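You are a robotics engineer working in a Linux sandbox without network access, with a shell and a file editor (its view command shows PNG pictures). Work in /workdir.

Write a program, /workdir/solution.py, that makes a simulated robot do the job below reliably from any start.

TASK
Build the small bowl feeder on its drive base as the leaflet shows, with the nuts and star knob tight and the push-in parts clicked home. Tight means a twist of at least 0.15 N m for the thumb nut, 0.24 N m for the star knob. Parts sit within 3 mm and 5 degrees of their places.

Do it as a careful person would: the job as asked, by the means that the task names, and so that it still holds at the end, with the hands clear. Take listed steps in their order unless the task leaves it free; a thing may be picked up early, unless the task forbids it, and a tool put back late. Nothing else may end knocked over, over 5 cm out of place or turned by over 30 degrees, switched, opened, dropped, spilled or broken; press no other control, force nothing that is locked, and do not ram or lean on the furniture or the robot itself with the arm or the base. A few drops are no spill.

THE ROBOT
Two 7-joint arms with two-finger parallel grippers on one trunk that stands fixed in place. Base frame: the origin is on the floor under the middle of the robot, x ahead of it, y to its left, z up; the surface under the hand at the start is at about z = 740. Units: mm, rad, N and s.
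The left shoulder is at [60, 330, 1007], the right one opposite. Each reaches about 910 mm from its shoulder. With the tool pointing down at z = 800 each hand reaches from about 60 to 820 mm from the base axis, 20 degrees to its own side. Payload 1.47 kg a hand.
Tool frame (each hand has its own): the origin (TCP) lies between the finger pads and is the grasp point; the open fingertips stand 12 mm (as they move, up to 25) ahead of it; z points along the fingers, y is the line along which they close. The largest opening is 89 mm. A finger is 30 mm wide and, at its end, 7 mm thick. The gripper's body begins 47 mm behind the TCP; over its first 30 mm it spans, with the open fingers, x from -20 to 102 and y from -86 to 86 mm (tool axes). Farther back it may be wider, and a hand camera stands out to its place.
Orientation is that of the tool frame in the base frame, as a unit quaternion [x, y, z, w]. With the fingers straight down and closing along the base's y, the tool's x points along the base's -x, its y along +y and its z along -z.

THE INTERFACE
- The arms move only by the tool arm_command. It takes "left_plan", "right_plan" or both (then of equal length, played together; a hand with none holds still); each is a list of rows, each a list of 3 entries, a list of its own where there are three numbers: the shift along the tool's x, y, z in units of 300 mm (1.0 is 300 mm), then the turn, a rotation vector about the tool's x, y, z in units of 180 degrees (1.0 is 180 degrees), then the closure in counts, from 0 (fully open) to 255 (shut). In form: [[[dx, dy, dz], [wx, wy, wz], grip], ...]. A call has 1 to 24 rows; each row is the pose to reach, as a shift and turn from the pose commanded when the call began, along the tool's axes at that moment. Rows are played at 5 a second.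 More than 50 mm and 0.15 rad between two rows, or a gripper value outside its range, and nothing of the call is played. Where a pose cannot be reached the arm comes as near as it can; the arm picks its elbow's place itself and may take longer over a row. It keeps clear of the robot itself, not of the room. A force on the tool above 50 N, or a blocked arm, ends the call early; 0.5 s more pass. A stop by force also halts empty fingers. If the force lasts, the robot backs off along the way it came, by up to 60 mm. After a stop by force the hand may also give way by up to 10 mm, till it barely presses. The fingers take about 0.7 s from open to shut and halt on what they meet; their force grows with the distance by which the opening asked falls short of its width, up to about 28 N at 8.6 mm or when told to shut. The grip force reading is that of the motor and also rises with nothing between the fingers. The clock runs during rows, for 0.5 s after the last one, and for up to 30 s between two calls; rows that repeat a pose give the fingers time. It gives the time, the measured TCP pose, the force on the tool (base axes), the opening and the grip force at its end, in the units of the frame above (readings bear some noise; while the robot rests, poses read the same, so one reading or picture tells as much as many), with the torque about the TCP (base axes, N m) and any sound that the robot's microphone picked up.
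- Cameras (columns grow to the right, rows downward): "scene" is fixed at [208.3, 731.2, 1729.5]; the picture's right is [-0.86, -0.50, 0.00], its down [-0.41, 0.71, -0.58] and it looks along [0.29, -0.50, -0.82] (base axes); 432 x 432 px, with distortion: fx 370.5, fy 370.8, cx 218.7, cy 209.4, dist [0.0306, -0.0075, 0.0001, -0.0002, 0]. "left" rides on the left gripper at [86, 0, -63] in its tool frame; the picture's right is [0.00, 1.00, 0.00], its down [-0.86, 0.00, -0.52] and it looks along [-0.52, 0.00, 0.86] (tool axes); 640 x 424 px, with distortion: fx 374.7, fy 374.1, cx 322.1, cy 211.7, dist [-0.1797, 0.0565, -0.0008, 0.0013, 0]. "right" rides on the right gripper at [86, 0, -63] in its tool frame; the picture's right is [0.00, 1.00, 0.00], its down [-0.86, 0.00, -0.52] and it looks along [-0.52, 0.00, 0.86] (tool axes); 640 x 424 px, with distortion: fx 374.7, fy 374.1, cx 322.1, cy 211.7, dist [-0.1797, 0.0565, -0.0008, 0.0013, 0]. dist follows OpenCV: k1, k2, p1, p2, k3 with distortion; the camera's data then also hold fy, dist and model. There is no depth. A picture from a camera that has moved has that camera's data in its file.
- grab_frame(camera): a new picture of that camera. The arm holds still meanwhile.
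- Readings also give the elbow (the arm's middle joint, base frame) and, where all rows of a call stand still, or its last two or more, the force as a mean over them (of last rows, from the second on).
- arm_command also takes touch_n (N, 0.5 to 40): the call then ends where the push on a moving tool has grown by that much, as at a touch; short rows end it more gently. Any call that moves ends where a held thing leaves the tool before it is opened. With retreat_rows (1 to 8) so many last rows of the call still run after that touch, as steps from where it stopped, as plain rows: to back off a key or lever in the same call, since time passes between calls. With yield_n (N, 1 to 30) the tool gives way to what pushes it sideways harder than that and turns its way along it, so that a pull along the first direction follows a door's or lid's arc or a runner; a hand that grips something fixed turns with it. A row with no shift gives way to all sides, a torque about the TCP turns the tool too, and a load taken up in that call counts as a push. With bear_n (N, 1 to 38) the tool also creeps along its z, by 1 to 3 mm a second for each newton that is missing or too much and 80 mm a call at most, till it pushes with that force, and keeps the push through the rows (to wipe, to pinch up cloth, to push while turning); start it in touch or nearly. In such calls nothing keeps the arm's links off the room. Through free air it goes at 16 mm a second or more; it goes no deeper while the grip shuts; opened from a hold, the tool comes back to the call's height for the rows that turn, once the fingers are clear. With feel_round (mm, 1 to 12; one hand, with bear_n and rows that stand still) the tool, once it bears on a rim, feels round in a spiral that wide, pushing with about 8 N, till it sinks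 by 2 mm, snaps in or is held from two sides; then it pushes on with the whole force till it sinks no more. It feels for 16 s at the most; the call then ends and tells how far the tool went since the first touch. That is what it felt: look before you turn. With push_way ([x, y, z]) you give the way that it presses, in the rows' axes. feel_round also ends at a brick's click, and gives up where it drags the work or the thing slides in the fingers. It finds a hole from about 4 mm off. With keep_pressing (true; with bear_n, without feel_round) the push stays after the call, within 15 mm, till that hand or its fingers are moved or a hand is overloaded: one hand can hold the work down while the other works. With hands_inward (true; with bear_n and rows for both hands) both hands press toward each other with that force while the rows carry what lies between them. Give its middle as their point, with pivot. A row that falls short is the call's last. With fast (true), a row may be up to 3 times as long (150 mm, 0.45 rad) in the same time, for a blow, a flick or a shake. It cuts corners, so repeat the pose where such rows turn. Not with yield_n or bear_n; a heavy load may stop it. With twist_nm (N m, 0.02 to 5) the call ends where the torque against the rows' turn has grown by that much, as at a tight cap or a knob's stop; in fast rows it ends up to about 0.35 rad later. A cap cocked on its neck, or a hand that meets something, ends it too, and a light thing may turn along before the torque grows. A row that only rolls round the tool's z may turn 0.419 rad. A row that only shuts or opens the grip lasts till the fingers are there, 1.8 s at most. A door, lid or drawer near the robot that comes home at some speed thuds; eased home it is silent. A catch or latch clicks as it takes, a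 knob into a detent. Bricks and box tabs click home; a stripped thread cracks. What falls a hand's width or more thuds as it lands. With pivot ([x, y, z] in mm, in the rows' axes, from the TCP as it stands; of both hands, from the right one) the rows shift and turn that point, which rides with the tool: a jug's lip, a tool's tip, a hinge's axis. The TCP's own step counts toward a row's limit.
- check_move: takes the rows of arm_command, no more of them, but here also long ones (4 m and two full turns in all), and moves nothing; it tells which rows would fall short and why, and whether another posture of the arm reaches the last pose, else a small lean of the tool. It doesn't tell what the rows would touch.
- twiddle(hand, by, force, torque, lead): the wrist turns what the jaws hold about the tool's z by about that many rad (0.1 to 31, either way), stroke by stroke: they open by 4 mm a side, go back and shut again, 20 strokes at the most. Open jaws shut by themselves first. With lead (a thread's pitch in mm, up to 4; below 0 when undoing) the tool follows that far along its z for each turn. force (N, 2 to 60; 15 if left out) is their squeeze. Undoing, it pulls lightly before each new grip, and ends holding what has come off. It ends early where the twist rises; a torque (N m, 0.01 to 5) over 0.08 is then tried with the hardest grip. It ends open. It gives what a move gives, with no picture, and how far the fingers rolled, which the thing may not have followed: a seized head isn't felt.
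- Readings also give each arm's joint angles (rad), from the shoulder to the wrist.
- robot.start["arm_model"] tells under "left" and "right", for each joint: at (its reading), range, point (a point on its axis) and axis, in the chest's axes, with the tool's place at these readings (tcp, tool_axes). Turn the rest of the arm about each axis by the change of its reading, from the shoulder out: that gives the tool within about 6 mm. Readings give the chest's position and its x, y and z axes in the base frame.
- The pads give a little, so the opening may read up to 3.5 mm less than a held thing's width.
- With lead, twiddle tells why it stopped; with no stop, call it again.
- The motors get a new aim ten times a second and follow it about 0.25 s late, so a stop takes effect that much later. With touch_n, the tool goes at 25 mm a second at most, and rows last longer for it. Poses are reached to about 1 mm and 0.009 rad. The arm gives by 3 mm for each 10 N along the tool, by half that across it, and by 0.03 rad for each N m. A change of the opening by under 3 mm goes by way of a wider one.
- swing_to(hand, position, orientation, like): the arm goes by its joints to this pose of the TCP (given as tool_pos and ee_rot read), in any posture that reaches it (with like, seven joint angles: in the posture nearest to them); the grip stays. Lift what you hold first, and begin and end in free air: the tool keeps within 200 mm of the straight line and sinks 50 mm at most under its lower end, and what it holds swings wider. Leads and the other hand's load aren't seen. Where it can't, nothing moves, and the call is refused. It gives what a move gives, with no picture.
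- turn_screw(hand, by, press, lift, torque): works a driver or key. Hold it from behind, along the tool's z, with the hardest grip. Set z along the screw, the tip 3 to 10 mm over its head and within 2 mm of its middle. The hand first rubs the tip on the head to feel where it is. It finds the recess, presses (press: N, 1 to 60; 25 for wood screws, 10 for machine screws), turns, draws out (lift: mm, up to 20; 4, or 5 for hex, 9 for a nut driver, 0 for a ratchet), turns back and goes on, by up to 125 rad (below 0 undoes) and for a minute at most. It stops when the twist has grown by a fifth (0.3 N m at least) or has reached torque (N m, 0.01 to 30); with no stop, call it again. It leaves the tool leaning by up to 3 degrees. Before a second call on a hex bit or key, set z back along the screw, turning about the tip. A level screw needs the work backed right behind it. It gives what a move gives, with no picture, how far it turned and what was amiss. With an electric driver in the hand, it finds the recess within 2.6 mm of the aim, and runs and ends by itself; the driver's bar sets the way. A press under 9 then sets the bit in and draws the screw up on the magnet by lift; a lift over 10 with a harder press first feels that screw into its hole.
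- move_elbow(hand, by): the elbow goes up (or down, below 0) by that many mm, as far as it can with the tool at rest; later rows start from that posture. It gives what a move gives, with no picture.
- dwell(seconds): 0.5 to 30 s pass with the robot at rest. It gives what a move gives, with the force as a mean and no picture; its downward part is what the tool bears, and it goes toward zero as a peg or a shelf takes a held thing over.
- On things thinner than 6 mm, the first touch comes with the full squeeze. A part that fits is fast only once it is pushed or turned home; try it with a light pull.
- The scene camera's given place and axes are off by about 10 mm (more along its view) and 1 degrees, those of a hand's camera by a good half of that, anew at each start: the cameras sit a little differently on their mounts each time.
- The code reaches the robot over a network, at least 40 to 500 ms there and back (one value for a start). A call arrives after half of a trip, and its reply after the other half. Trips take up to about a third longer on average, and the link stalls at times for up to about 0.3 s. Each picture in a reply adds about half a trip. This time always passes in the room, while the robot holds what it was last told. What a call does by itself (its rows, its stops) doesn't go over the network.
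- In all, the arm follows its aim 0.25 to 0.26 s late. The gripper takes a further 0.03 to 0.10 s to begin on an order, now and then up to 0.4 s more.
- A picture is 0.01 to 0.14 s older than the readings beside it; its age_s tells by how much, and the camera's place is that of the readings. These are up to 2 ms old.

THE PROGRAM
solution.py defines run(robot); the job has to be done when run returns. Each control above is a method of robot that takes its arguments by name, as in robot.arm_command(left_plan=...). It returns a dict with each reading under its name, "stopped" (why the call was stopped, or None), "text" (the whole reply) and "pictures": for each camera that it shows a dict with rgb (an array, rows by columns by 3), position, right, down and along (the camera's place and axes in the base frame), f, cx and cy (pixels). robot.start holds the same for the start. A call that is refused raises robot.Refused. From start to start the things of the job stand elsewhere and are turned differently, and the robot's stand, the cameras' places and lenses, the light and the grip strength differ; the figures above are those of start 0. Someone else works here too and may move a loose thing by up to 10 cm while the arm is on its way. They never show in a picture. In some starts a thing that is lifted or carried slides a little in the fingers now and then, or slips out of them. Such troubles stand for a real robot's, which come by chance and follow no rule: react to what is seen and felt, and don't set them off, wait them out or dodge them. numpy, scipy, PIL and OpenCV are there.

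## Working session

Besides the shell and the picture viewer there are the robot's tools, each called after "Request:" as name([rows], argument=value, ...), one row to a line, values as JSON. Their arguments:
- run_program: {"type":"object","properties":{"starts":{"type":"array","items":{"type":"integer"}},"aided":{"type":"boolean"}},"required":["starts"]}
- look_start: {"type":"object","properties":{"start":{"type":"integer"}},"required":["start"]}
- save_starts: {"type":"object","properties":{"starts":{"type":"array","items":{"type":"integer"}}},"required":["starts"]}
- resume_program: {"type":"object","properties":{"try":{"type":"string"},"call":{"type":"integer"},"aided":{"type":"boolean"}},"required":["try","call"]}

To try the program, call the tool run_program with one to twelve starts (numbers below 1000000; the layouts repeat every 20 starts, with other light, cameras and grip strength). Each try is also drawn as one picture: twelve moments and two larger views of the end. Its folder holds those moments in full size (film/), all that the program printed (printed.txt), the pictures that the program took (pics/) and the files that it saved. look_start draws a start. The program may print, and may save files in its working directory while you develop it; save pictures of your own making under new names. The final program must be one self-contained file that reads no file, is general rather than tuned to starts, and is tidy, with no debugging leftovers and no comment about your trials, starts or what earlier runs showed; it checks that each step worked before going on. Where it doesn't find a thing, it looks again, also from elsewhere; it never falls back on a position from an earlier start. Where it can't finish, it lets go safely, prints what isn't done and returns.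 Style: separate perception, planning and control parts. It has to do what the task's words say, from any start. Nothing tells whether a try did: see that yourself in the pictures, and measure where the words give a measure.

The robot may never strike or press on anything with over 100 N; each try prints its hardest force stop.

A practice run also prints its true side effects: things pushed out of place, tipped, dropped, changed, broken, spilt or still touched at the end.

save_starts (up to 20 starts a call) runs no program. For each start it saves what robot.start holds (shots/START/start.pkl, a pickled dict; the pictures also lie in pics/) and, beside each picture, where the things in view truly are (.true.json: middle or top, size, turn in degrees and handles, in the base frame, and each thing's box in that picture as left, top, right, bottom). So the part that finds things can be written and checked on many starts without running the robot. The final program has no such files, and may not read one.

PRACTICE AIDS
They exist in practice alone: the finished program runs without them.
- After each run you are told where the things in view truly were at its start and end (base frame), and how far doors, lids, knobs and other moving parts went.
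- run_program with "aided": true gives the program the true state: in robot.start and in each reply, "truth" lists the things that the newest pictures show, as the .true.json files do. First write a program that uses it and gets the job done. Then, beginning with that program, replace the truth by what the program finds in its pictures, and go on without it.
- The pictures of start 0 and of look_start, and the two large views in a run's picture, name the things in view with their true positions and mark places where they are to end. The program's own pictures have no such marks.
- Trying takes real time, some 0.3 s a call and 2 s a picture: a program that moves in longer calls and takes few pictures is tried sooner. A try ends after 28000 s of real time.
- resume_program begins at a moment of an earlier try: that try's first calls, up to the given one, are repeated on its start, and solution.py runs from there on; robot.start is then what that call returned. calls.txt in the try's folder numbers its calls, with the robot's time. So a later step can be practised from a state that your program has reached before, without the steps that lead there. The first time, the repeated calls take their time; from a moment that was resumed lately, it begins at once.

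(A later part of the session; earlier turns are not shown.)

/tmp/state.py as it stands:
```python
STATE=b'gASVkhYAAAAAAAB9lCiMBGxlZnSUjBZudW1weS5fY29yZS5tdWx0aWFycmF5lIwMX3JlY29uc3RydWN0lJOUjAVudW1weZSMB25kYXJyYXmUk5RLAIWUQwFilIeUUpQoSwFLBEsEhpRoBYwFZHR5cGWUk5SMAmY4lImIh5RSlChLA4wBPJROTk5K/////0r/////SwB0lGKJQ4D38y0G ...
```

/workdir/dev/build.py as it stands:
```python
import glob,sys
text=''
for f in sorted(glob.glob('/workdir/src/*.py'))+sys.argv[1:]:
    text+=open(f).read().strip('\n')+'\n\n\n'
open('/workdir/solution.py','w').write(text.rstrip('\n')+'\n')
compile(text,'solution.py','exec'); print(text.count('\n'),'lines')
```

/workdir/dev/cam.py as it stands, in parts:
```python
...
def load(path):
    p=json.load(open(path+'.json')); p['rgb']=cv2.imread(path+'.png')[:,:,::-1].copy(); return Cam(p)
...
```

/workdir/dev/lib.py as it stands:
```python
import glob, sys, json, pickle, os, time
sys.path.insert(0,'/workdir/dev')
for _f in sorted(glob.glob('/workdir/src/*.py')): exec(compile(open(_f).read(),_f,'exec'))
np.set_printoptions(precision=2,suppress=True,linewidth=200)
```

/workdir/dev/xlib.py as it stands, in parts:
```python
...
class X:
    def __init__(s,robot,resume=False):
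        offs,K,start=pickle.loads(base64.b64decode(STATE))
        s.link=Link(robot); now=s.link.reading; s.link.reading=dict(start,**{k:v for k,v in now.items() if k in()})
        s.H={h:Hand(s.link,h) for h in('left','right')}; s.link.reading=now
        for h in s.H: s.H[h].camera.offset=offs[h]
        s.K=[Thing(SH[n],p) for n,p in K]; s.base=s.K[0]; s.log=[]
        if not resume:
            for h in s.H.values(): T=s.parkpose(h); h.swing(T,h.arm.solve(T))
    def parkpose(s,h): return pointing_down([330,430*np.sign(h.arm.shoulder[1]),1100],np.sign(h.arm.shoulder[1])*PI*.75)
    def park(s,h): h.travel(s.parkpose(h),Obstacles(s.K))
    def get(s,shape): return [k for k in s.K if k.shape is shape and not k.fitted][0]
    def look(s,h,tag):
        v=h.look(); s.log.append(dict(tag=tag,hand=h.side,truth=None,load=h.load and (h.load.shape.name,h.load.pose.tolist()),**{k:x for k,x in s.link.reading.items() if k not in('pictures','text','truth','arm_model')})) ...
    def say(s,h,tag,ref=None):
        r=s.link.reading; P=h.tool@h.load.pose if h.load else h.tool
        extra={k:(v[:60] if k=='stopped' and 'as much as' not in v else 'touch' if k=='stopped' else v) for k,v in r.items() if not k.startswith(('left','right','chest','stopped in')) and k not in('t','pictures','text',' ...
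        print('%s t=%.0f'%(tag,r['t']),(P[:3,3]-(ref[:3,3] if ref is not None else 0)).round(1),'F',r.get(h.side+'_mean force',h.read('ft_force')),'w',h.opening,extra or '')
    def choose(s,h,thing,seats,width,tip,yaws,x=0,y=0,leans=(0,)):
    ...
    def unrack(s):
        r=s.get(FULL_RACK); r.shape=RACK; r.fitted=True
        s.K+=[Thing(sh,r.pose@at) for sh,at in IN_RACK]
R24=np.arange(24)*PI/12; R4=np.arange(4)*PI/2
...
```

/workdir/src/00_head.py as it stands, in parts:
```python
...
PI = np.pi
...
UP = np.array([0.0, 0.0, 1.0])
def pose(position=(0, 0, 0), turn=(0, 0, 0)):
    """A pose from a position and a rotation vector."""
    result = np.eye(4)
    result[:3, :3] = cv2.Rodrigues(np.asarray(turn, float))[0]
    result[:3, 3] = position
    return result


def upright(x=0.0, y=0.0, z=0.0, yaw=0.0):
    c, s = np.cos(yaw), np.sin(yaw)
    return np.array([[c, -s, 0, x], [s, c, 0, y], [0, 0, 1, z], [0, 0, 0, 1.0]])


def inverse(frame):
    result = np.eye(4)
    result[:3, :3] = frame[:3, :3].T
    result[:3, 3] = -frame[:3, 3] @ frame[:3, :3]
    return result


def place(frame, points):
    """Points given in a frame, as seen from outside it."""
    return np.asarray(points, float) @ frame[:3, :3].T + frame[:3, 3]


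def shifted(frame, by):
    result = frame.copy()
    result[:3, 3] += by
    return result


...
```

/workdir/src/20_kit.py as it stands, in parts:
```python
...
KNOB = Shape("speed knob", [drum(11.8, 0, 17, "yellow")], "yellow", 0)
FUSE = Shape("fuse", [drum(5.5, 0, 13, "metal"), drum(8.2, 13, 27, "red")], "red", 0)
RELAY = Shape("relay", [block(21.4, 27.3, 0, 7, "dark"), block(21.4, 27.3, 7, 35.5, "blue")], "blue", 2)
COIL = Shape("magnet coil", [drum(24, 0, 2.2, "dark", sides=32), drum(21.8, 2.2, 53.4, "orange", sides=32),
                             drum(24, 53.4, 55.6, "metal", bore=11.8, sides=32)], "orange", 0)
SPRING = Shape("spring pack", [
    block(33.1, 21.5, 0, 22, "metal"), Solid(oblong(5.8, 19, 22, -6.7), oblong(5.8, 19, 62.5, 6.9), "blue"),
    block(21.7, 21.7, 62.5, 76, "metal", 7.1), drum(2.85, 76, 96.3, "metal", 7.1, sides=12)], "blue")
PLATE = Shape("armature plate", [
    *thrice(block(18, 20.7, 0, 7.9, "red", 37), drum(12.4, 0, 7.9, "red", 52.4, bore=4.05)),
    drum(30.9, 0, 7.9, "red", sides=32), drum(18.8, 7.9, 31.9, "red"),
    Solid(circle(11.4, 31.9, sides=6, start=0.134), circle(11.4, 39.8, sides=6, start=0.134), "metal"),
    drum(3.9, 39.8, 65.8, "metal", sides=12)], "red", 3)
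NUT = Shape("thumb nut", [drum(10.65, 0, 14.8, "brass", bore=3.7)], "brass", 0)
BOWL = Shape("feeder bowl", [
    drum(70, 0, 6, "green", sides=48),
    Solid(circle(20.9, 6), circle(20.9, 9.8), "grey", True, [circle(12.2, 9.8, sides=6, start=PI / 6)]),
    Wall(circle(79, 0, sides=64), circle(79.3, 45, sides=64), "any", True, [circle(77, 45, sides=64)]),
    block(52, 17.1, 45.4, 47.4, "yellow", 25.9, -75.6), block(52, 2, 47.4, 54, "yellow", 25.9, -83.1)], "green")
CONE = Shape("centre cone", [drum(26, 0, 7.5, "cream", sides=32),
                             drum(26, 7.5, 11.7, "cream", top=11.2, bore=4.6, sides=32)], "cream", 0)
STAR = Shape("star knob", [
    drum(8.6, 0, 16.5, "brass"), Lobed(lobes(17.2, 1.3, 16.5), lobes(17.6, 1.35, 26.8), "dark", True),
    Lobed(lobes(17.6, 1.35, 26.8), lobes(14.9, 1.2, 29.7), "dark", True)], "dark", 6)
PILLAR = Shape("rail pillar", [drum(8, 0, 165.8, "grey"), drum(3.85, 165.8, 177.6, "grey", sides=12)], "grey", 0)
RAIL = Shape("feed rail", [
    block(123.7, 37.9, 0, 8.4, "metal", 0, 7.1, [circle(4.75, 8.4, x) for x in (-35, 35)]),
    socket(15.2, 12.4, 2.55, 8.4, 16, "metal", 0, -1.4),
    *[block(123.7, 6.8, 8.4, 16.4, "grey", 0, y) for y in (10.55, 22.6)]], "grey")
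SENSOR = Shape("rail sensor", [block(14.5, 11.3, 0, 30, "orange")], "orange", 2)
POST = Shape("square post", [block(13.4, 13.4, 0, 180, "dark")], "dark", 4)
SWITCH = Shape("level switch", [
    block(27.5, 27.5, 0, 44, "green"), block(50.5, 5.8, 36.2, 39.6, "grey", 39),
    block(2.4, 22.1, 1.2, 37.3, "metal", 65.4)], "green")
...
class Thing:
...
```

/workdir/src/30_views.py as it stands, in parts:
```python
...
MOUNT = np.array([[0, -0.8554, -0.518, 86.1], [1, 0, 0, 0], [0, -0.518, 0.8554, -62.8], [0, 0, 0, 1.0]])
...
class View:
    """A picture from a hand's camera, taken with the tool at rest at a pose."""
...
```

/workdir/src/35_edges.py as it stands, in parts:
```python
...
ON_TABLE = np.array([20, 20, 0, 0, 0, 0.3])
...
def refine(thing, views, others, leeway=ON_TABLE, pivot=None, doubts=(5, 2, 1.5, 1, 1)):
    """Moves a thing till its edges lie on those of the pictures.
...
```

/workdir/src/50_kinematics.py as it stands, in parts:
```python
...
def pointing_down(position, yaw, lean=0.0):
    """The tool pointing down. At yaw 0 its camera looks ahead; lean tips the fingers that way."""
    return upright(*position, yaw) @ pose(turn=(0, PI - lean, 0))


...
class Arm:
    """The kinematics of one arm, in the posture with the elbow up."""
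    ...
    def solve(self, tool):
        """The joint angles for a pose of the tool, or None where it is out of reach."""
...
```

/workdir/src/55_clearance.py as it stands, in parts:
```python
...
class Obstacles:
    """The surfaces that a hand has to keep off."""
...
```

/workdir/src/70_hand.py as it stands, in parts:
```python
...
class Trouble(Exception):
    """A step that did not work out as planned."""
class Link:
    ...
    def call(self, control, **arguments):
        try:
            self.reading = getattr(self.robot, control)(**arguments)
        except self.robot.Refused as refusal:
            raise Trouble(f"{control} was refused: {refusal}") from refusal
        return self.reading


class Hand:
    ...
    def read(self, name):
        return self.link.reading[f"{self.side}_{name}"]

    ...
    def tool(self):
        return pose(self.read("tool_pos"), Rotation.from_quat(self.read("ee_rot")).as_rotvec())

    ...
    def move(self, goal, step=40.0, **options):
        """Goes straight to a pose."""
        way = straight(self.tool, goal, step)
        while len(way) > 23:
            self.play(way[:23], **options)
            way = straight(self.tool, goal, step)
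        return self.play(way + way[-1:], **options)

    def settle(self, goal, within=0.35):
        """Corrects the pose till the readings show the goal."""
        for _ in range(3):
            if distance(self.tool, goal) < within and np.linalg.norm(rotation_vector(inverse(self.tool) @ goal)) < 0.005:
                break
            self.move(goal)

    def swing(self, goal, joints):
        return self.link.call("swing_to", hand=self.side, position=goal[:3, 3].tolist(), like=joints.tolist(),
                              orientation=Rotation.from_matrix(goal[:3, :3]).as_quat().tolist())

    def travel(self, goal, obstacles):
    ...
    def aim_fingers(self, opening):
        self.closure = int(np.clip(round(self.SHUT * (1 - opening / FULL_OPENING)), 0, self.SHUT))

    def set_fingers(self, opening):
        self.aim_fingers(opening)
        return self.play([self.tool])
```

View /workdir/v/a.png

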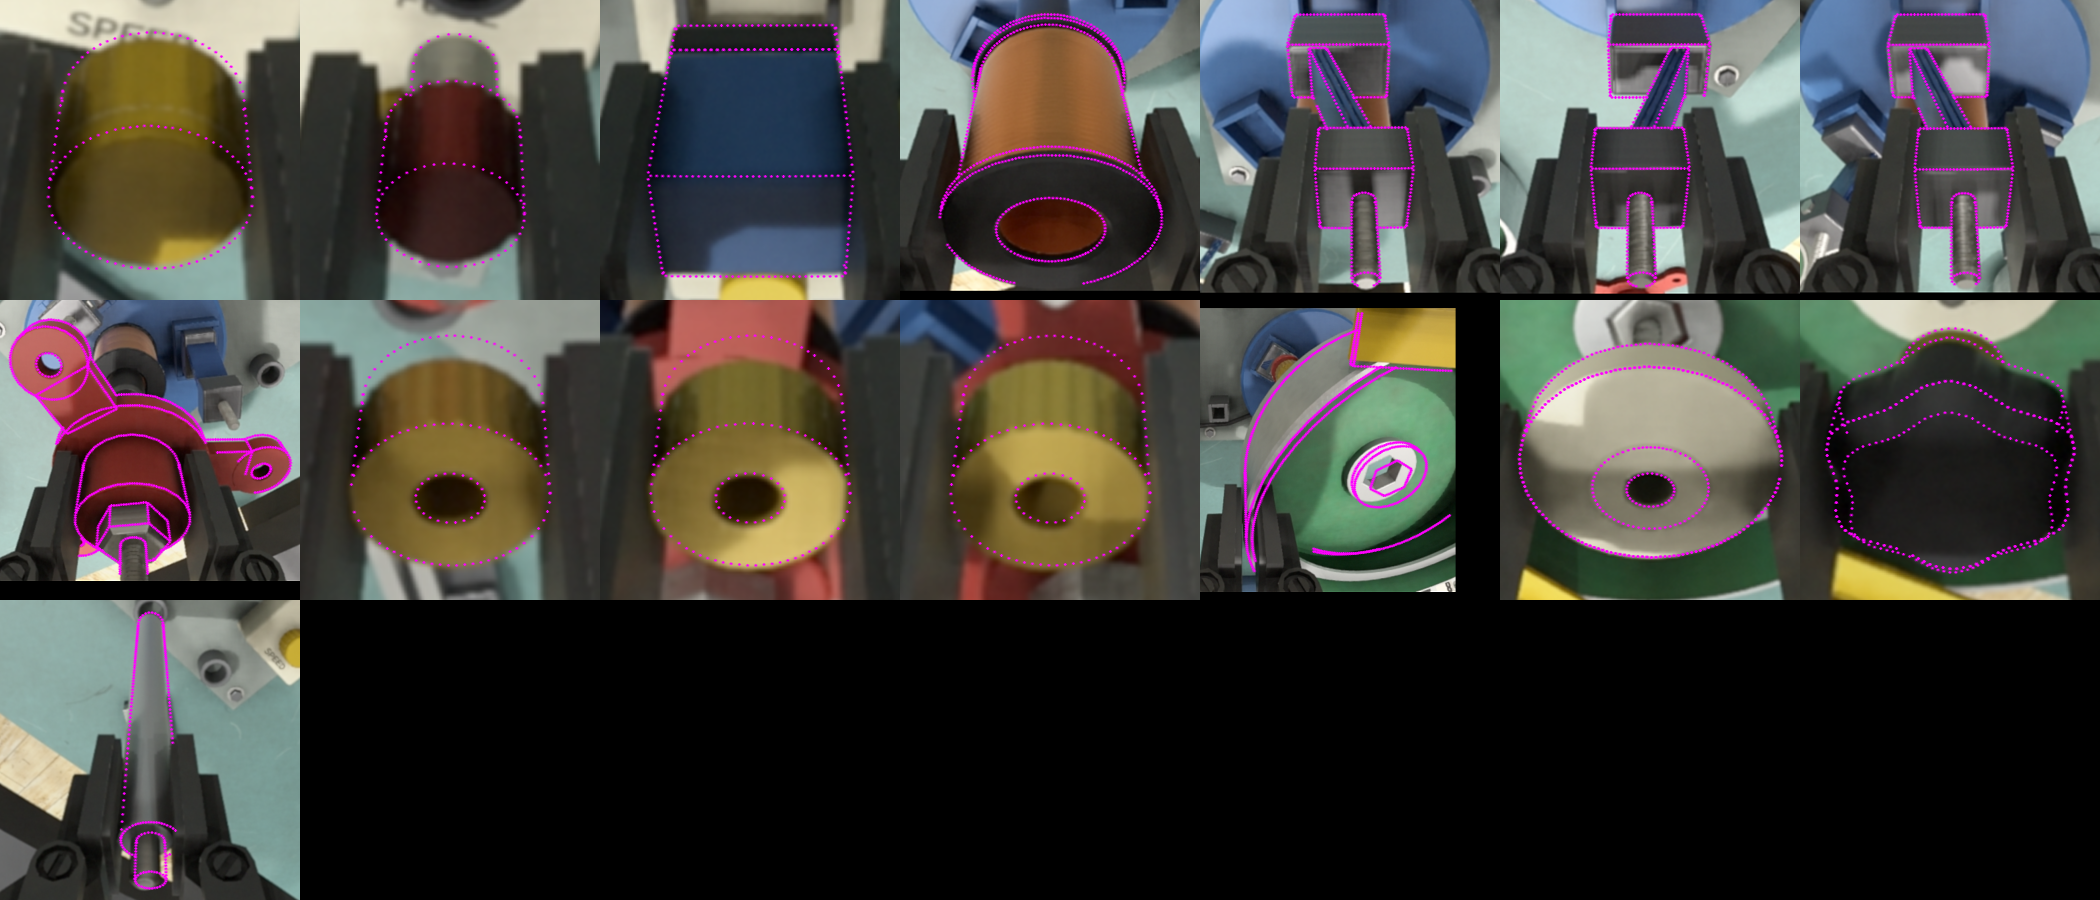

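```bash
cd /workdir && cat > dev/mk.py <<'E'
import sys,pickle,base64,subprocess,glob
runs,prog=sys.argv[1:-1],sys.argv[-1]; out={}
for run in runs:
    offs,K=pickle.load(open(run+'/scene.pkl','rb'))
    st=pickle.load(open('shots/%s/start.pkl'%run.split('start')[1],'rb'))
    out[tuple(st['left_tool_pos'])]=(offs,K,{k:v for k,v in st.items() if k in('arm_model','chest axes','chest position')})
open('/tmp/state.py','w').write('STATE=%r\n'%base64.b64encode(pickle.dumps(out)))
subprocess.run(['python','dev/build.py','/tmp/state.py','dev/xlib.py',prog])
E
python - <<'E'
s=open('/workdir/dev/xlib.py').read()
s=s.replace("offs,K,start=pickle.loads(base64.b64decode(STATE))","A=pickle.loads(base64.b64decode(STATE)); offs,K,start=A[min(A,key=lambda k:np.linalg.norm(np.array(k)-robot.start['left_tool_pos']))]")
s=s.replace("v=h.look(); s.log.append(dict(tag=tag,hand=h.side,truth=None,load=h.load and (h.load.shape.name,h.load.pose.tolist()),",
"r=s.link.robot.grab_frame(camera=h.side); v=View(r['pictures'][h.side],h.camera,h.tool,h.opening); s.log.append(dict(tag=tag,hand=h.side,truth=r.get('truth'),load=h.load and (h.load.shape.name,h.load.pose.tolist()),")
open('/workdir/dev/xlib.py','w').write(s)
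E
cat > dev/e12.py <<'E'
GR={KNOB:(23.6,5,R24),FUSE:(16.4,15,R24),RELAY:(27.3,15,(0,PI)),COIL:(48,30,R24),SPRING:(21.7,58,R4,7.1),PLATE:(37.6,12,R24),NUT:(21.3,5,R24),BOWL:(3,23,(PI/2,-PI/2),78),
    CONE:(52,1.5,R24),STAR:(35,15,np.arange(6)*PI/3),RAIL:(37.9,2,(0,PI),0,7.1),SENSOR:(11.3,13,(0,PI)),SWITCH:(27.5,20,(0,PI)),PILLAR:(16,136,R24),POST:(13.4,150,R4)}
def run(robot):
    x=X(robot); x.unrack(); call=x.link.call; ev=[]
    def spy(c,**a):
        r=call(c,**a)
        if r.get('heard') or (r.get('stopped') and 'as much as' not in r['stopped']): ev.append((r['t'],c,r.get('heard'),(r.get('stopped') or '')[:70]))
        return r
    x.link.call=spy
    for t in [k for k in x.K if k.shape in GR]:
        w,tip,yaws,*g=GR[t.shape]; h=x.H['left' if t.pose[1,3]>0 else 'right']; o=x.H['right' if t.pose[1,3]>0 else 'left']; sg=np.sign(h.arm.shoulder[1])
        import io,contextlib
        try:
            with contextlib.redirect_stdout(io.StringIO()):
                G,S=x.choose(h,t,[t.pose],w,tip,yaws,*g)
                h.aim_fingers(w+14); h.travel(shifted(t.pose@G,60*UP),Obstacles(x.K)); v=x.look(h,'hover '+t.shape.name)
                r=refine(t,[v],[k for k in x.K if k is not t],leeway=ON_TABLE*[1,1,1,1,1,t.shape.fold>0])
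                if r.score<.3: ev.append(('moved',t.shape.name)); raise Trouble('gone')
                t.pose=r.pose; A=t.pose@G; h.move(A,25); h.settle(A); h.set_fingers(0)
                h.load=Thing(t.shape,inverse(h.tool)@t.pose); A=h.tool; x.look(h,'grip'); x.K.remove(t); h.move(shifted(A,40*UP),20)
                M=pointing_down([430,sg*60,1000+tip*.6],sg*PI/2); h.travel(M,Obstacles(x.K)); x.look(h,'held')
                if h.opening<1: raise Trouble('dropped')
                c=place(h.tool@h.load.pose,t.shape.centre*[1,1,.6])
                if t.shape is not BOWL:
                  for k,(lean,d) in enumerate(((1.05,185),(1.5,200))):
                    T=pointing_down([0,0,0],sg*PI/2,lean) if k<0 else upright(yaw=sg*PI/2)@pose(turn=(0,PI-lean,0))
                    al=(T@MOUNT)[:3,2]; T[:3,3]=c-al*(d+t.shape.extent*.5)-(T@MOUNT)[:3,3]+[0,0,-25]
                    q=o.arm.solve(T)
                    if q is None: continue
                    o.swing(T,q); x.look(o,'side '+t.shape.name)
                  T=x.parkpose(o); o.swing(T,o.arm.solve(T))
                h.travel(shifted(A,45*UP),Obstacles(x.K)); x.look(h,'held')
                if h.opening<1: raise Trouble('dropped')
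                h.move(shifted(A,25*UP)); h.settle(shifted(A,25*UP)); h.move(shifted(A,-2*UP),4,touch_n=3); dz=h.tool[2,3]-A[2,3]
                if abs(dz)>1.2: ev.append(('dz',t.shape.name,round(dz,1)))
                h.load=None; h.set_fingers(w+10); h.move(shifted(A,60*UP)); x.K.append(t)
        except Exception as e:
            ev.append((t.shape.name,repr(e)[:60])); h.load=None; h.aim_fingers(60)
            if 'dropped' in repr(e):
                x.look(h,'lost')
        try: x.park(h)
        except Trouble: T=x.parkpose(h); h.swing(T,h.arm.solve(T))
    for e in ev: print(e)
E
cat > dev/t.py <<'E'
from lib import *
st=pickle.load(open('shots/1/start.pkl','rb'))
for side,sg in(('left',-1),('right',1)):
    a=Arm(st['arm_model'][side],pose(st['chest position']))
    for lean,d in((1.05,185),(1.5,200),(1.3,200)):
        c=np.array([430,sg*60,975.])
        T=upright(yaw=sg*PI/2)@pose(turn=(0,PI-lean,0)); al=(T@MOUNT)[:3,2]; T[:3,3]=c-al*(d+10)-(T@MOUNT)[:3,3]+[0,0,-25]
        print(side,lean,T[:3,3],T[:3,2],al,(T@MOUNT)[:3,3],a.solve(T))
print(a.limits)
E
python dev/t.py
```

```text
left 1.05 [430.    37.63 988.82] [ 0.   -0.87 -0.5 ] [ 0.   -1.    0.02] [430.   134.95 945.38] [ 0.31 -0.15  0.    2.42  1.32  1.02  1.03]
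left 1.5 [430.    58.15 935.64] [ 0.   -1.   -0.07] [ 0.   -0.89  0.46] [430.   126.88 854.2 ] [0.09 0.19 0.   2.47 1.62 1.47 0.49]
left 1.3 [430.    58.64 959.4 ] [ 0.   -0.96 -0.27] [ 0.   -0.96  0.27] [430.   142.19 893.24] [ 0.15 -0.01  0.    2.48  1.52  1.27  0.7 ]
right 1.05 [430.   -37.63 988.82] [ 0.    0.87 -0.5 ] [0.   1.   0.02] [ 430.   -134.95  945.38] [ 0.31 -0.15  0.    2.42  1.32  1.02  1.03]
right 1.5 [430.   -58.15 935.64] [ 0.    1.   -0.07] [0.   0.89 0.46] [ 430.   -126.88  854.2 ] [0.09 0.19 0.   2.47 1.62 1.47 0.49]
right 1.3 [430.   -58.64 959.4 ] [ 0.    0.96 -0.27] [0.   0.96 0.27] [ 430.   -142.19  893.24] [ 0.15 -0.01  0.    2.48  1.51  1.27  0.7 ]
[[-3.05  3.05]
 [-2.02  2.06]
 [-3.05  3.05]
 [-0.05  3.16]
 [-3.05  3.05]
 [-1.66  3.11]
 [-3.05  3.05]]
```

```bash
cd /workdir && sed -i 's/M=pointing_down(\[430,sg\*60,1000+tip\*.6\],sg\*PI\/2)/M=pointing_down([430,sg*60,1090+tip*.3],-sg*PI\/2)/' dev/e12.py && python dev/mk.py runs/006_start1 runs/007_start{0,12,2,3,5,9} dev/e12.py
```

```text
1107 lines
```

Request:
run_program(starts=[0,1,2,3,5,9,12], aided=true)

```text
start 0: the program ran to its end; ended at 839 s after 568 calls; force stops 0; side effects: none; picture: runs/015_start0/film.png
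truly, at the start (base frame, mm): magnet coil middle [709.0, 15.0, 768.0], turned -93.0 degrees; leaf spring pack middle [354.0, -2.0, 788.0], turned 6.0 degrees; leaf spring pack middle [633.0, 300.0, 788.0], turned 56.0 degrees; leaf spring pack middle [340.0, 341.0, 788.0], turned -75.0 degrees; armature plate middle [313.0, 169.0, 773.0], turned 36.0 degrees; feeder bowl middle [526.0, 537.0, 767.0], turned 133.0 degrees; centre cone middle [488.0, -96.0, 746.0], turned 180.0 degrees; feed rail middle [573.0, -373.0, 748.0], turned -173.0 degrees; square post middle [615.0, -270.0, 834.0], turned -90.0 degrees; level switch middle [351.0, -368.0, 762.0], turned 97.0 degrees; thumb nut middle [664.0, 102.0, 747.0], turned -98.0 degrees; thumb nut middle [453.0, -406.0, 747.0], turned -87.0 degrees; thumb nut middle [549.0, -109.0, 747.0], turned 70.0 degrees; star knob middle [773.0, -124.0, 755.0], turned 33.0 degrees; rail pillar middle [615.0, -150.0, 833.0], turned -90.0 degrees; rail pillar middle [615.0, -210.0, 833.0], turned -90.0 degrees
truly, at the end (base frame, mm): magnet coil middle [709.0, 15.0, 768.0], turned -93.0 degrees; leaf spring pack middle [634.0, 300.0, 788.0], turned 56.0 degrees; leaf spring pack middle [339.0, 341.0, 788.0], turned -74.0 degrees; armature plate middle [313.0, 167.0, 773.0], turned 36.0 degrees; feeder bowl middle [526.0, 536.0, 767.0], turned 133.0 degrees; feed rail middle [573.0, -373.0, 748.0], turned -172.0 degrees; square post middle [608.0, -270.0, 834.0], turned -89.0 degrees; level switch middle [352.0, -367.0, 762.0], turned 97.0 degrees; thumb nut middle [664.0, 102.0, 747.0], turned -98.0 degrees; thumb nut middle [453.0, -406.0, 747.0], turned -86.0 degrees; star knob middle [773.0, -124.0, 755.0], turned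 33.0 degrees; rail pillar middle [614.0, -151.0, 833.0], turned -90.0 degrees; rail pillar middle [616.0, -211.0, 833.0], turned -90.0 degrees; rail sensor middle [680.0, -254.0, 755.0], turned -70.0 degrees; speed knob middle [670.0, -86.0, 748.0], turned 10.0 degrees
('magnet coil', 'TypeError("\'NoneType\' object is not subscriptable")')
('star knob', 'TypeError("\'NoneType\' object is not subscriptable")')

start 1: the program ran to its end; ended at 829 s after 534 calls; force stops 0; side effects: none; picture: runs/015_start1/film.png
truly, at the start (base frame, mm): magnet coil middle [529.0, 157.0, 768.0], turned -7.0 degrees; leaf spring pack middle [666.0, 134.0, 788.0], turned -88.0 degrees; leaf spring pack middle [436.0, -63.0, 788.0], turned -95.0 degrees; leaf spring pack middle [411.0, 118.0, 788.0], turned 61.0 degrees; armature plate middle [405.0, 349.0, 773.0], turned -73.0 degrees; feeder bowl middle [610.0, 300.0, 767.0], turned 76.0 degrees; centre cone middle [767.0, -299.0, 746.0], turned 44.0 degrees; feed rail middle [386.0, -188.0, 748.0], turned 55.0 degrees; square post middle [665.0, -420.0, 834.0], turned -90.0 degrees; level switch middle [804.0, -399.0, 762.0], turned -173.0 degrees; thumb nut middle [564.0, -216.0, 747.0], turned 134.0 degrees; thumb nut middle [548.0, -352.0, 747.0], turned 33.0 degrees; thumb nut middle [700.0, -137.0, 747.0], turned 154.0 degrees; star knob middle [491.0, -346.0, 755.0], turned 162.0 degrees; rail pillar middle [665.0, -300.0, 833.0], turned -90.0 degrees; rail pillar middle [665.0, -360.0, 833.0], turned -90.0 degrees
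truly, at the end (base frame, mm): magnet coil middle [716.0, 227.0, 763.0], turned -88.0 degrees; leaf spring pack middle [667.0, 134.0, 788.0], turned -87.0 degrees; leaf spring pack middle [409.0, 117.0, 788.0], turned 61.0 degrees; centre cone middle [768.0, -299.0, 746.0], turned 34.0 degrees; feed rail middle [385.0, -188.0, 748.0], turned 55.0 degrees; square post middle [664.0, -420.0, 834.0], turned -90.0 degrees; level switch middle [804.0, -399.0, 762.0], turned -173.0 degrees; thumb nut middle [565.0, -215.0, 747.0], turned 130.0 degrees; thumb nut middle [549.0, -352.0, 747.0], turned 41.0 degrees; thumb nut middle [702.0, -134.0, 747.0], turned 153.0 degrees; star knob middle [492.0, -344.0, 755.0], turned 162.0 degrees; rail pillar middle [664.0, -301.0, 833.0], turned -90.0 degrees; rail pillar middle [665.0, -359.0, 833.0], turned -98.0 degrees; rail sensor middle [442.0, -466.0, 755.0], turned -160.0 degrees; plug-in relay middle [355.0, -425.0, 758.0], turned 71.0 degrees; fuse carrier middle [452.0, -516.0, 754.0], turned 125.0 degrees
(77.4, 'swing_to', 'thud', '')
(78.3, 'arm_command', None, 'stopped in row 1 (left hand): the held thing left the tool; the comman')
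('armature plate', "Trouble('dropped')")
(117.3, 'swing_to', 'thud', 'stopped (left hand): the held thing left the tool; the commanded pose ')
('magnet coil', "Trouble('dropped')")
(138.2, 'arm_command', None, 'stopped in row 1 (right hand): the held thing left the tool; the comma')
('spring pack', "Trouble('dropped')")
('dz', 'spring pack', np.float64(2.0))
('level switch', 'TypeError("\'NoneType\' object is not subscriptable")')
('moved', 'relay')
('relay', "Trouble('gone')")
(319.1, 'arm_command', None, 'stopped in row 3 (right hand): the held thing left the tool; the comma')
('centre cone', "Trouble('dropped')")

start 2: the program ran to its end; ended at 939 s after 620 calls; force stops 0; side effects: none; picture: runs/015_start2/film.png
truly, at the start (base frame, mm): magnet coil middle [558.0, 214.0, 768.0], turned -38.0 degrees; leaf spring pack middle [263.0, 256.0, 788.0], turned -117.0 degrees; leaf spring pack middle [290.0, 69.0, 788.0], turned -165.0 degrees; leaf spring pack middle [371.0, 221.0, 788.0], turned -162.0 degrees; armature plate middle [307.0, 391.0, 773.0], turned -114.0 degrees; feeder bowl middle [524.0, 364.0, 767.0], turned 109.0 degrees; centre cone middle [283.0, -411.0, 746.0], turned -11.0 degrees; feed rail middle [437.0, -358.0, 748.0], turned 47.0 degrees; square post middle [565.0, -370.0, 834.0], turned -90.0 degrees; level switch middle [444.0, -230.0, 762.0], turned -63.0 degrees; thumb nut middle [313.0, -123.0, 747.0], turned 92.0 degrees; thumb nut middle [311.0, -194.0, 747.0], turned -133.0 degrees; thumb nut middle [698.0, -143.0, 747.0], turned -176.0 degrees; star knob middle [301.0, -494.0, 755.0], turned 55.0 degrees; rail pillar middle [565.0, -250.0, 833.0], turned -90.0 degrees; rail pillar middle [565.0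, -310.0, 833.0], turned -90.0 degrees
truly, at the end (base frame, mm): magnet coil middle [558.0, 215.0, 768.0], turned -44.0 degrees; leaf spring pack middle [263.0, 257.0, 788.0], turned -116.0 degrees; leaf spring pack middle [291.0, 70.0, 788.0], turned -165.0 degrees; leaf spring pack middle [368.0, 219.0, 788.0], turned -163.0 degrees; armature plate middle [307.0, 391.0, 773.0], turned -114.0 degrees; feeder bowl middle [524.0, 364.0, 767.0], turned 109.0 degrees; centre cone middle [294.0, -397.0, 746.0], turned -77.0 degrees; feed rail middle [436.0, -357.0, 748.0], turned 47.0 degrees; square post middle [566.0, -369.0, 834.0], turned -89.0 degrees; level switch middle [445.0, -229.0, 762.0], turned -63.0 degrees; thumb nut middle [311.0, -122.0, 747.0], turned 92.0 degrees; thumb nut middle [310.0, -193.0, 747.0], turned -141.0 degrees; thumb nut middle [699.0, -144.0, 747.0], turned -176.0 degrees; star knob middle [301.0, -494.0, 755.0], turned 55.0 degrees; rail pillar middle [566.0, -249.0, 833.0], turned -90.0 degrees; rail pillar middle [565.0, -310.0, 833.0], turned -90.0 degrees
('dz', 'magnet coil', np.float64(6.3))
('dz', 'spring pack', np.float64(1.8))
(445.8, 'swing_to', 'thud', 'stopped (right hand): the held thing left the tool; the commanded pose')
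('centre cone', "Trouble('dropped')")

start 3: the program ran to its end; ended at 800 s after 580 calls; force stops 2, the hardest at 50 N; side effects: none; picture: runs/015_start3/film.png
truly, at the start (base frame, mm): magnet coil middle [585.0, 310.0, 768.0], turned -98.0 degrees; leaf spring pack middle [457.0, 327.0, 788.0], turned -87.0 degrees; leaf spring pack middle [359.0, 262.0, 788.0], turned -79.0 degrees; leaf spring pack middle [684.0, 159.0, 788.0], turned -18.0 degrees; armature plate middle [342.0, 473.0, 773.0], turned 58.0 degrees; feeder bowl middle [538.0, 492.0, 767.0], turned 73.0 degrees; centre cone middle [727.0, -308.0, 746.0], turned 52.0 degrees; feed rail middle [419.0, -440.0, 748.0], turned -4.0 degrees; square post middle [615.0, -270.0, 834.0], turned -90.0 degrees; level switch middle [333.0, 137.0, 762.0], turned -26.0 degrees; thumb nut middle [531.0, -331.0, 747.0], turned 49.0 degrees; thumb nut middle [461.0, -83.0, 747.0], turned 96.0 degrees; thumb nut middle [374.0, -41.0, 747.0], turned 37.0 degrees; star knob middle [405.0, -194.0, 755.0], turned -177.0 degrees; rail pillar middle [615.0, -150.0, 833.0], turned -90.0 degrees; rail pillar middle [615.0, -210.0, 833.0], turned -90.0 degrees
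truly, at the end (base frame, mm): magnet coil middle [586.0, 309.0, 768.0], turned -107.0 degrees; leaf spring pack middle [455.0, 327.0, 788.0], turned -86.0 degrees; leaf spring pack middle [358.0, 262.0, 788.0], turned -79.0 degrees; leaf spring pack middle [686.0, 160.0, 788.0], turned -18.0 degrees; armature plate middle [339.0, 472.0, 773.0], turned 65.0 degrees; feeder bowl middle [503.0, 426.0, 767.0], turned 73.0 degrees; feed rail middle [419.0, -441.0, 748.0], turned -3.0 degrees; square post middle [615.0, -269.0, 834.0], turned -90.0 degrees; level switch middle [334.0, 137.0, 762.0], turned -26.0 degrees; star knob middle [404.0, -192.0, 755.0], turned -177.0 degrees; rail pillar middle [616.0, -150.0, 833.0], turned -90.0 degrees; rail pillar middle [616.0, -209.0, 833.0], turned -90.0 degrees; plug-in relay middle [654.0, -62.0, 758.0], turned -146.0 degrees; fuse carrier middle [705.0, -116.0, 748.0], turned -162.0 degrees; speed knob middle [411.0, -91.0, 748.0], turned 88.0 degrees
('feeder bowl', "Trouble('dropped')")
(59.2, 'arm_command', None, 'stopped in row 2 (left hand): the force on the tool passed its limit a')
(61.1, 'arm_command', None, 'stopped in row 2 (left hand): the force on the tool passed its limit a')
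('dz', 'armature plate', np.float64(31.5))
('dz', 'magnet coil', np.float64(1.6))
(292.1, 'swing_to', 'thud', 'stopped (right hand): the held thing left the tool; the commanded pose')
('relay', "Trouble('dropped')")
('dz', 'feed rail', np.float64(2.2))
(490.5, 'swing_to', 'thud', 'stopped (right hand): the held thing left the tool; the commanded pose')
('thumb nut', "Trouble('dropped')")
(530.5, 'swing_to', 'thud', 'stopped (right hand): the held thing left the tool; the commanded pose')
('thumb nut', "Trouble('dropped')")
(658.3, 'arm_command', None, 'stopped in row 2 (right hand): the held thing left the tool; the comma')
('dz', 'fuse', np.float64(-2.2))

start 5: the program ran to its end; ended at 682 s after 489 calls; force stops 0; side effects: none; picture: runs/015_start5/film.png
truly, at the start (base frame, mm): magnet coil middle [459.0, 240.0, 768.0], turned 173.0 degrees; leaf spring pack middle [633.0, 165.0, 788.0], turned -168.0 degrees; leaf spring pack middle [249.0, 302.0, 788.0], turned 57.0 degrees; leaf spring pack middle [298.0, 194.0, 788.0], turned 5.0 degrees; armature plate middle [351.0, 516.0, 773.0], turned 5.0 degrees; feeder bowl middle [544.0, 447.0, 767.0], turned -117.0 degrees; centre cone middle [285.0, -56.0, 746.0], turned -147.0 degrees; feed rail middle [776.0, -137.0, 748.0], turned 85.0 degrees; square post middle [565.0, -320.0, 834.0], turned -90.0 degrees; level switch middle [338.0, -287.0, 762.0], turned -86.0 degrees; thumb nut middle [480.0, -222.0, 747.0], turned -96.0 degrees; thumb nut middle [400.0, -442.0, 747.0], turned 11.0 degrees; thumb nut middle [265.0, -239.0, 747.0], turned 133.0 degrees; star knob middle [311.0, -456.0, 755.0], turned 46.0 degrees; rail pillar middle [565.0, -200.0, 833.0], turned -90.0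 degrees; rail pillar middle [565.0, -260.0, 833.0], turned -90.0 degrees
truly, at the end (base frame, mm): magnet coil middle [461.0, 239.0, 768.0], turned 168.0 degrees; leaf spring pack middle [633.0, 165.0, 788.0], turned -167.0 degrees; leaf spring pack middle [249.0, 302.0, 788.0], turned 57.0 degrees; leaf spring pack middle [297.0, 192.0, 788.0], turned 6.0 degrees; armature plate middle [351.0, 515.0, 773.0], turned 5.0 degrees; feeder bowl middle [545.0, 446.0, 767.0], turned -116.0 degrees; centre cone middle [286.0, -55.0, 746.0], turned -147.0 degrees; feed rail middle [776.0, -137.0, 748.0], turned 85.0 degrees; square post middle [566.0, -319.0, 834.0], turned -91.0 degrees; level switch middle [338.0, -287.0, 762.0], turned -86.0 degrees; thumb nut middle [400.0, -441.0, 747.0], turned 12.0 degrees; thumb nut middle [265.0, -239.0, 747.0], turned 133.0 degrees; star knob middle [311.0, -456.0, 755.0], turned 46.0 degrees; rail pillar middle [565.0, -200.0, 833.0], turned -88.0 degrees; rail pillar middle [566.0, -260.0, 833.0], turned -90.0 degrees; rail sensor middle [393.0, -115.0, 755.0], turned -46.0 degrees
(96.2, 'arm_command', None, 'stopped in row 3 (left hand): the held thing left the tool; the comman')
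('magnet coil', "Trouble('dropped')")
('spring pack', 'TypeError("\'NoneType\' object is not subscriptable")')
('feed rail', 'TypeError("\'NoneType\' object is not subscriptable")')
('thumb nut', 'TypeError("\'NoneType\' object is not subscriptable")')
('dz', 'rail sensor', np.float64(1.6))
('dz', 'square post', np.float64(1.3))
('dz', 'rail pillar', np.float64(1.5))

start 9: the program ran to its end; ended at 805 s after 558 calls; force stops 5, the hardest at 72 N; side effects: none; picture: runs/015_start9/film.png
truly, at the start (base frame, mm): magnet coil middle [524.0, 148.0, 768.0], turned -31.0 degrees; leaf spring pack middle [349.0, 149.0, 788.0], turned 173.0 degrees; leaf spring pack middle [324.0, 3.0, 788.0], turned 80.0 degrees; leaf spring pack middle [427.0, 88.0, 788.0], turned 170.0 degrees; armature plate middle [338.0, 328.0, 773.0], turned 60.0 degrees; feeder bowl middle [551.0, 369.0, 767.0], turned 173.0 degrees; centre cone middle [626.0, -271.0, 746.0], turned -122.0 degrees; feed rail middle [381.0, -489.0, 748.0], turned 162.0 degrees; square post middle [565.0, -470.0, 834.0], turned -90.0 degrees; level switch middle [414.0, -306.0, 762.0], turned -57.0 degrees; thumb nut middle [697.0, -377.0, 747.0], turned -2.0 degrees; thumb nut middle [327.0, -572.0, 747.0], turned 148.0 degrees; thumb nut middle [600.0, -392.0, 747.0], turned 77.0 degrees; star knob middle [283.0, -270.0, 755.0], turned 62.0 degrees; rail pillar middle [565.0, -350.0, 833.0], turned -90.0 degrees; rail pillar middle [565.0, -410.0, 833.0], turned -90.0 degrees
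truly, at the end (base frame, mm): magnet coil middle [525.0, 148.0, 768.0], turned -30.0 degrees; leaf spring pack middle [350.0, 149.0, 788.0], turned 173.0 degrees; leaf spring pack middle [324.0, 3.0, 788.0], turned 80.0 degrees; leaf spring pack middle [427.0, 88.0, 788.0], turned 171.0 degrees; armature plate middle [338.0, 326.0, 773.0], turned 60.0 degrees; feeder bowl middle [551.0, 370.0, 767.0], turned 173.0 degrees; centre cone middle [627.0, -272.0, 746.0], turned -121.0 degrees; feed rail middle [382.0, -488.0, 748.0], turned 162.0 degrees; square post middle [564.0, -469.0, 834.0], turned -90.0 degrees; level switch middle [414.0, -307.0, 762.0], turned -57.0 degrees; thumb nut middle [697.0, -378.0, 747.0], turned -1.0 degrees; thumb nut middle [326.0, -572.0, 747.0], turned 148.0 degrees; thumb nut middle [600.0, -392.0, 747.0], turned 77.0 degrees; star knob middle [259.0, -331.0, 755.0], turned 61.0 degrees; rail pillar middle [563.0, -358.0, 833.0], turned -87.0 degrees; rail pillar middle [565.0, -409.0, 833.0], turned -91.0 degrees
('moved', 'star knob')
('star knob', "Trouble('gone')")
(548.8, 'arm_command', None, 'stopped in row 3 (right hand): the force on the tool passed its limit ')
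(549.9, 'arm_command', None, 'stopped in row 3 (right hand): the force on the tool passed its limit ')
(551.0, 'arm_command', None, 'stopped in row 3 (right hand): the force on the tool passed its limit ')
(552.0, 'arm_command', None, 'stopped in row 3 (right hand): the force on the tool passed its limit ')
('thumb nut', "Trouble('dropped')")
(666.8, 'arm_command', None, 'stopped in row 4 (right hand): the force on the tool passed its limit ')
('moved', 'rail pillar')
('rail pillar', "Trouble('gone')")

start 12: the program ran to its end; ended at 765 s after 540 calls; force stops 0; side effects: none; picture: runs/015_start12/film.png
truly, at the start (base frame, mm): magnet coil middle [598.0, 145.0, 768.0], turned 94.0 degrees; leaf spring pack middle [536.0, 81.0, 788.0], turned 84.0 degrees; leaf spring pack middle [485.0, 135.0, 788.0], turned -118.0 degrees; leaf spring pack middle [295.0, 28.0, 788.0], turned 28.0 degrees; armature plate middle [304.0, 253.0, 773.0], turned -24.0 degrees; feeder bowl middle [535.0, 303.0, 767.0], turned -40.0 degrees; centre cone middle [509.0, -555.0, 746.0], turned -133.0 degrees; feed rail middle [480.0, -386.0, 748.0], turned -88.0 degrees; square post middle [565.0, -470.0, 834.0], turned -90.0 degrees; level switch middle [663.0, -460.0, 762.0], turned -81.0 degrees; thumb nut middle [329.0, -181.0, 747.0], turned 132.0 degrees; thumb nut middle [612.0, -176.0, 747.0], turned -138.0 degrees; thumb nut middle [370.0, -403.0, 747.0], turned 80.0 degrees; star knob middle [388.0, -456.0, 755.0], turned -157.0 degrees; rail pillar middle [565.0, -350.0, 833.0], turned -90.0 degrees; rail pillar middle [565.0, -410.0, 833.0], turned -90.0 degrees
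truly, at the end (base frame, mm): leaf spring pack middle [536.0, 80.0, 788.0], turned 84.0 degrees; leaf spring pack middle [284.0, 30.0, 788.0], turned 29.0 degrees; armature plate middle [301.0, 191.0, 773.0], turned -24.0 degrees; feeder bowl middle [536.0, 302.0, 767.0], turned -40.0 degrees; centre cone middle [508.0, -554.0, 746.0], turned -133.0 degrees; feed rail middle [481.0, -385.0, 748.0], turned -88.0 degrees; square post middle [337.0, 46.0, 747.0], turned -13.0 degrees; level switch middle [664.0, -459.0, 762.0], turned -81.0 degrees; thumb nut middle [322.0, -170.0, 747.0], turned 133.0 degrees; thumb nut middle [614.0, -177.0, 747.0], turned -121.0 degrees; thumb nut middle [369.0, -402.0, 747.0], turned 89.0 degrees; star knob middle [387.0, -456.0, 755.0], turned -157.0 degrees; rail pillar middle [566.0, -349.0, 833.0], turned -90.0 degrees; rail pillar middle [566.0, -409.0, 833.0], turned -90.0 degrees; rail sensor middle [247.0, -456.0, 755.0], turned 165.0 degrees; plug-in relay middle [360.0, -286.0, 758.0], turned 94.0 degrees
('moved', 'armature plate')
('armature plate', "Trouble('gone')")
(69.0, 'swing_to', 'thud', 'stopped (left hand): the held thing left the tool; the commanded pose ')
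('magnet coil', "Trouble('dropped')")
('dz', 'spring pack', np.float64(2.4))
('level switch', "Trouble('dropped')")
(436.6, 'arm_command', None, 'stopped in row 1 (right hand): the held thing left the tool; the comma')
('thumb nut', "Trouble('dropped')")
(461.1, 'arm_command', None, 'stopped in row 1 (right hand): the held thing left the tool; the comma')
('thumb nut', "Trouble('dropped')")
(666.4, 'swing_to', 'thud', 'stopped (right hand): the held thing left the tool; the commanded pose')
('square post', "Trouble('dropped')")
```

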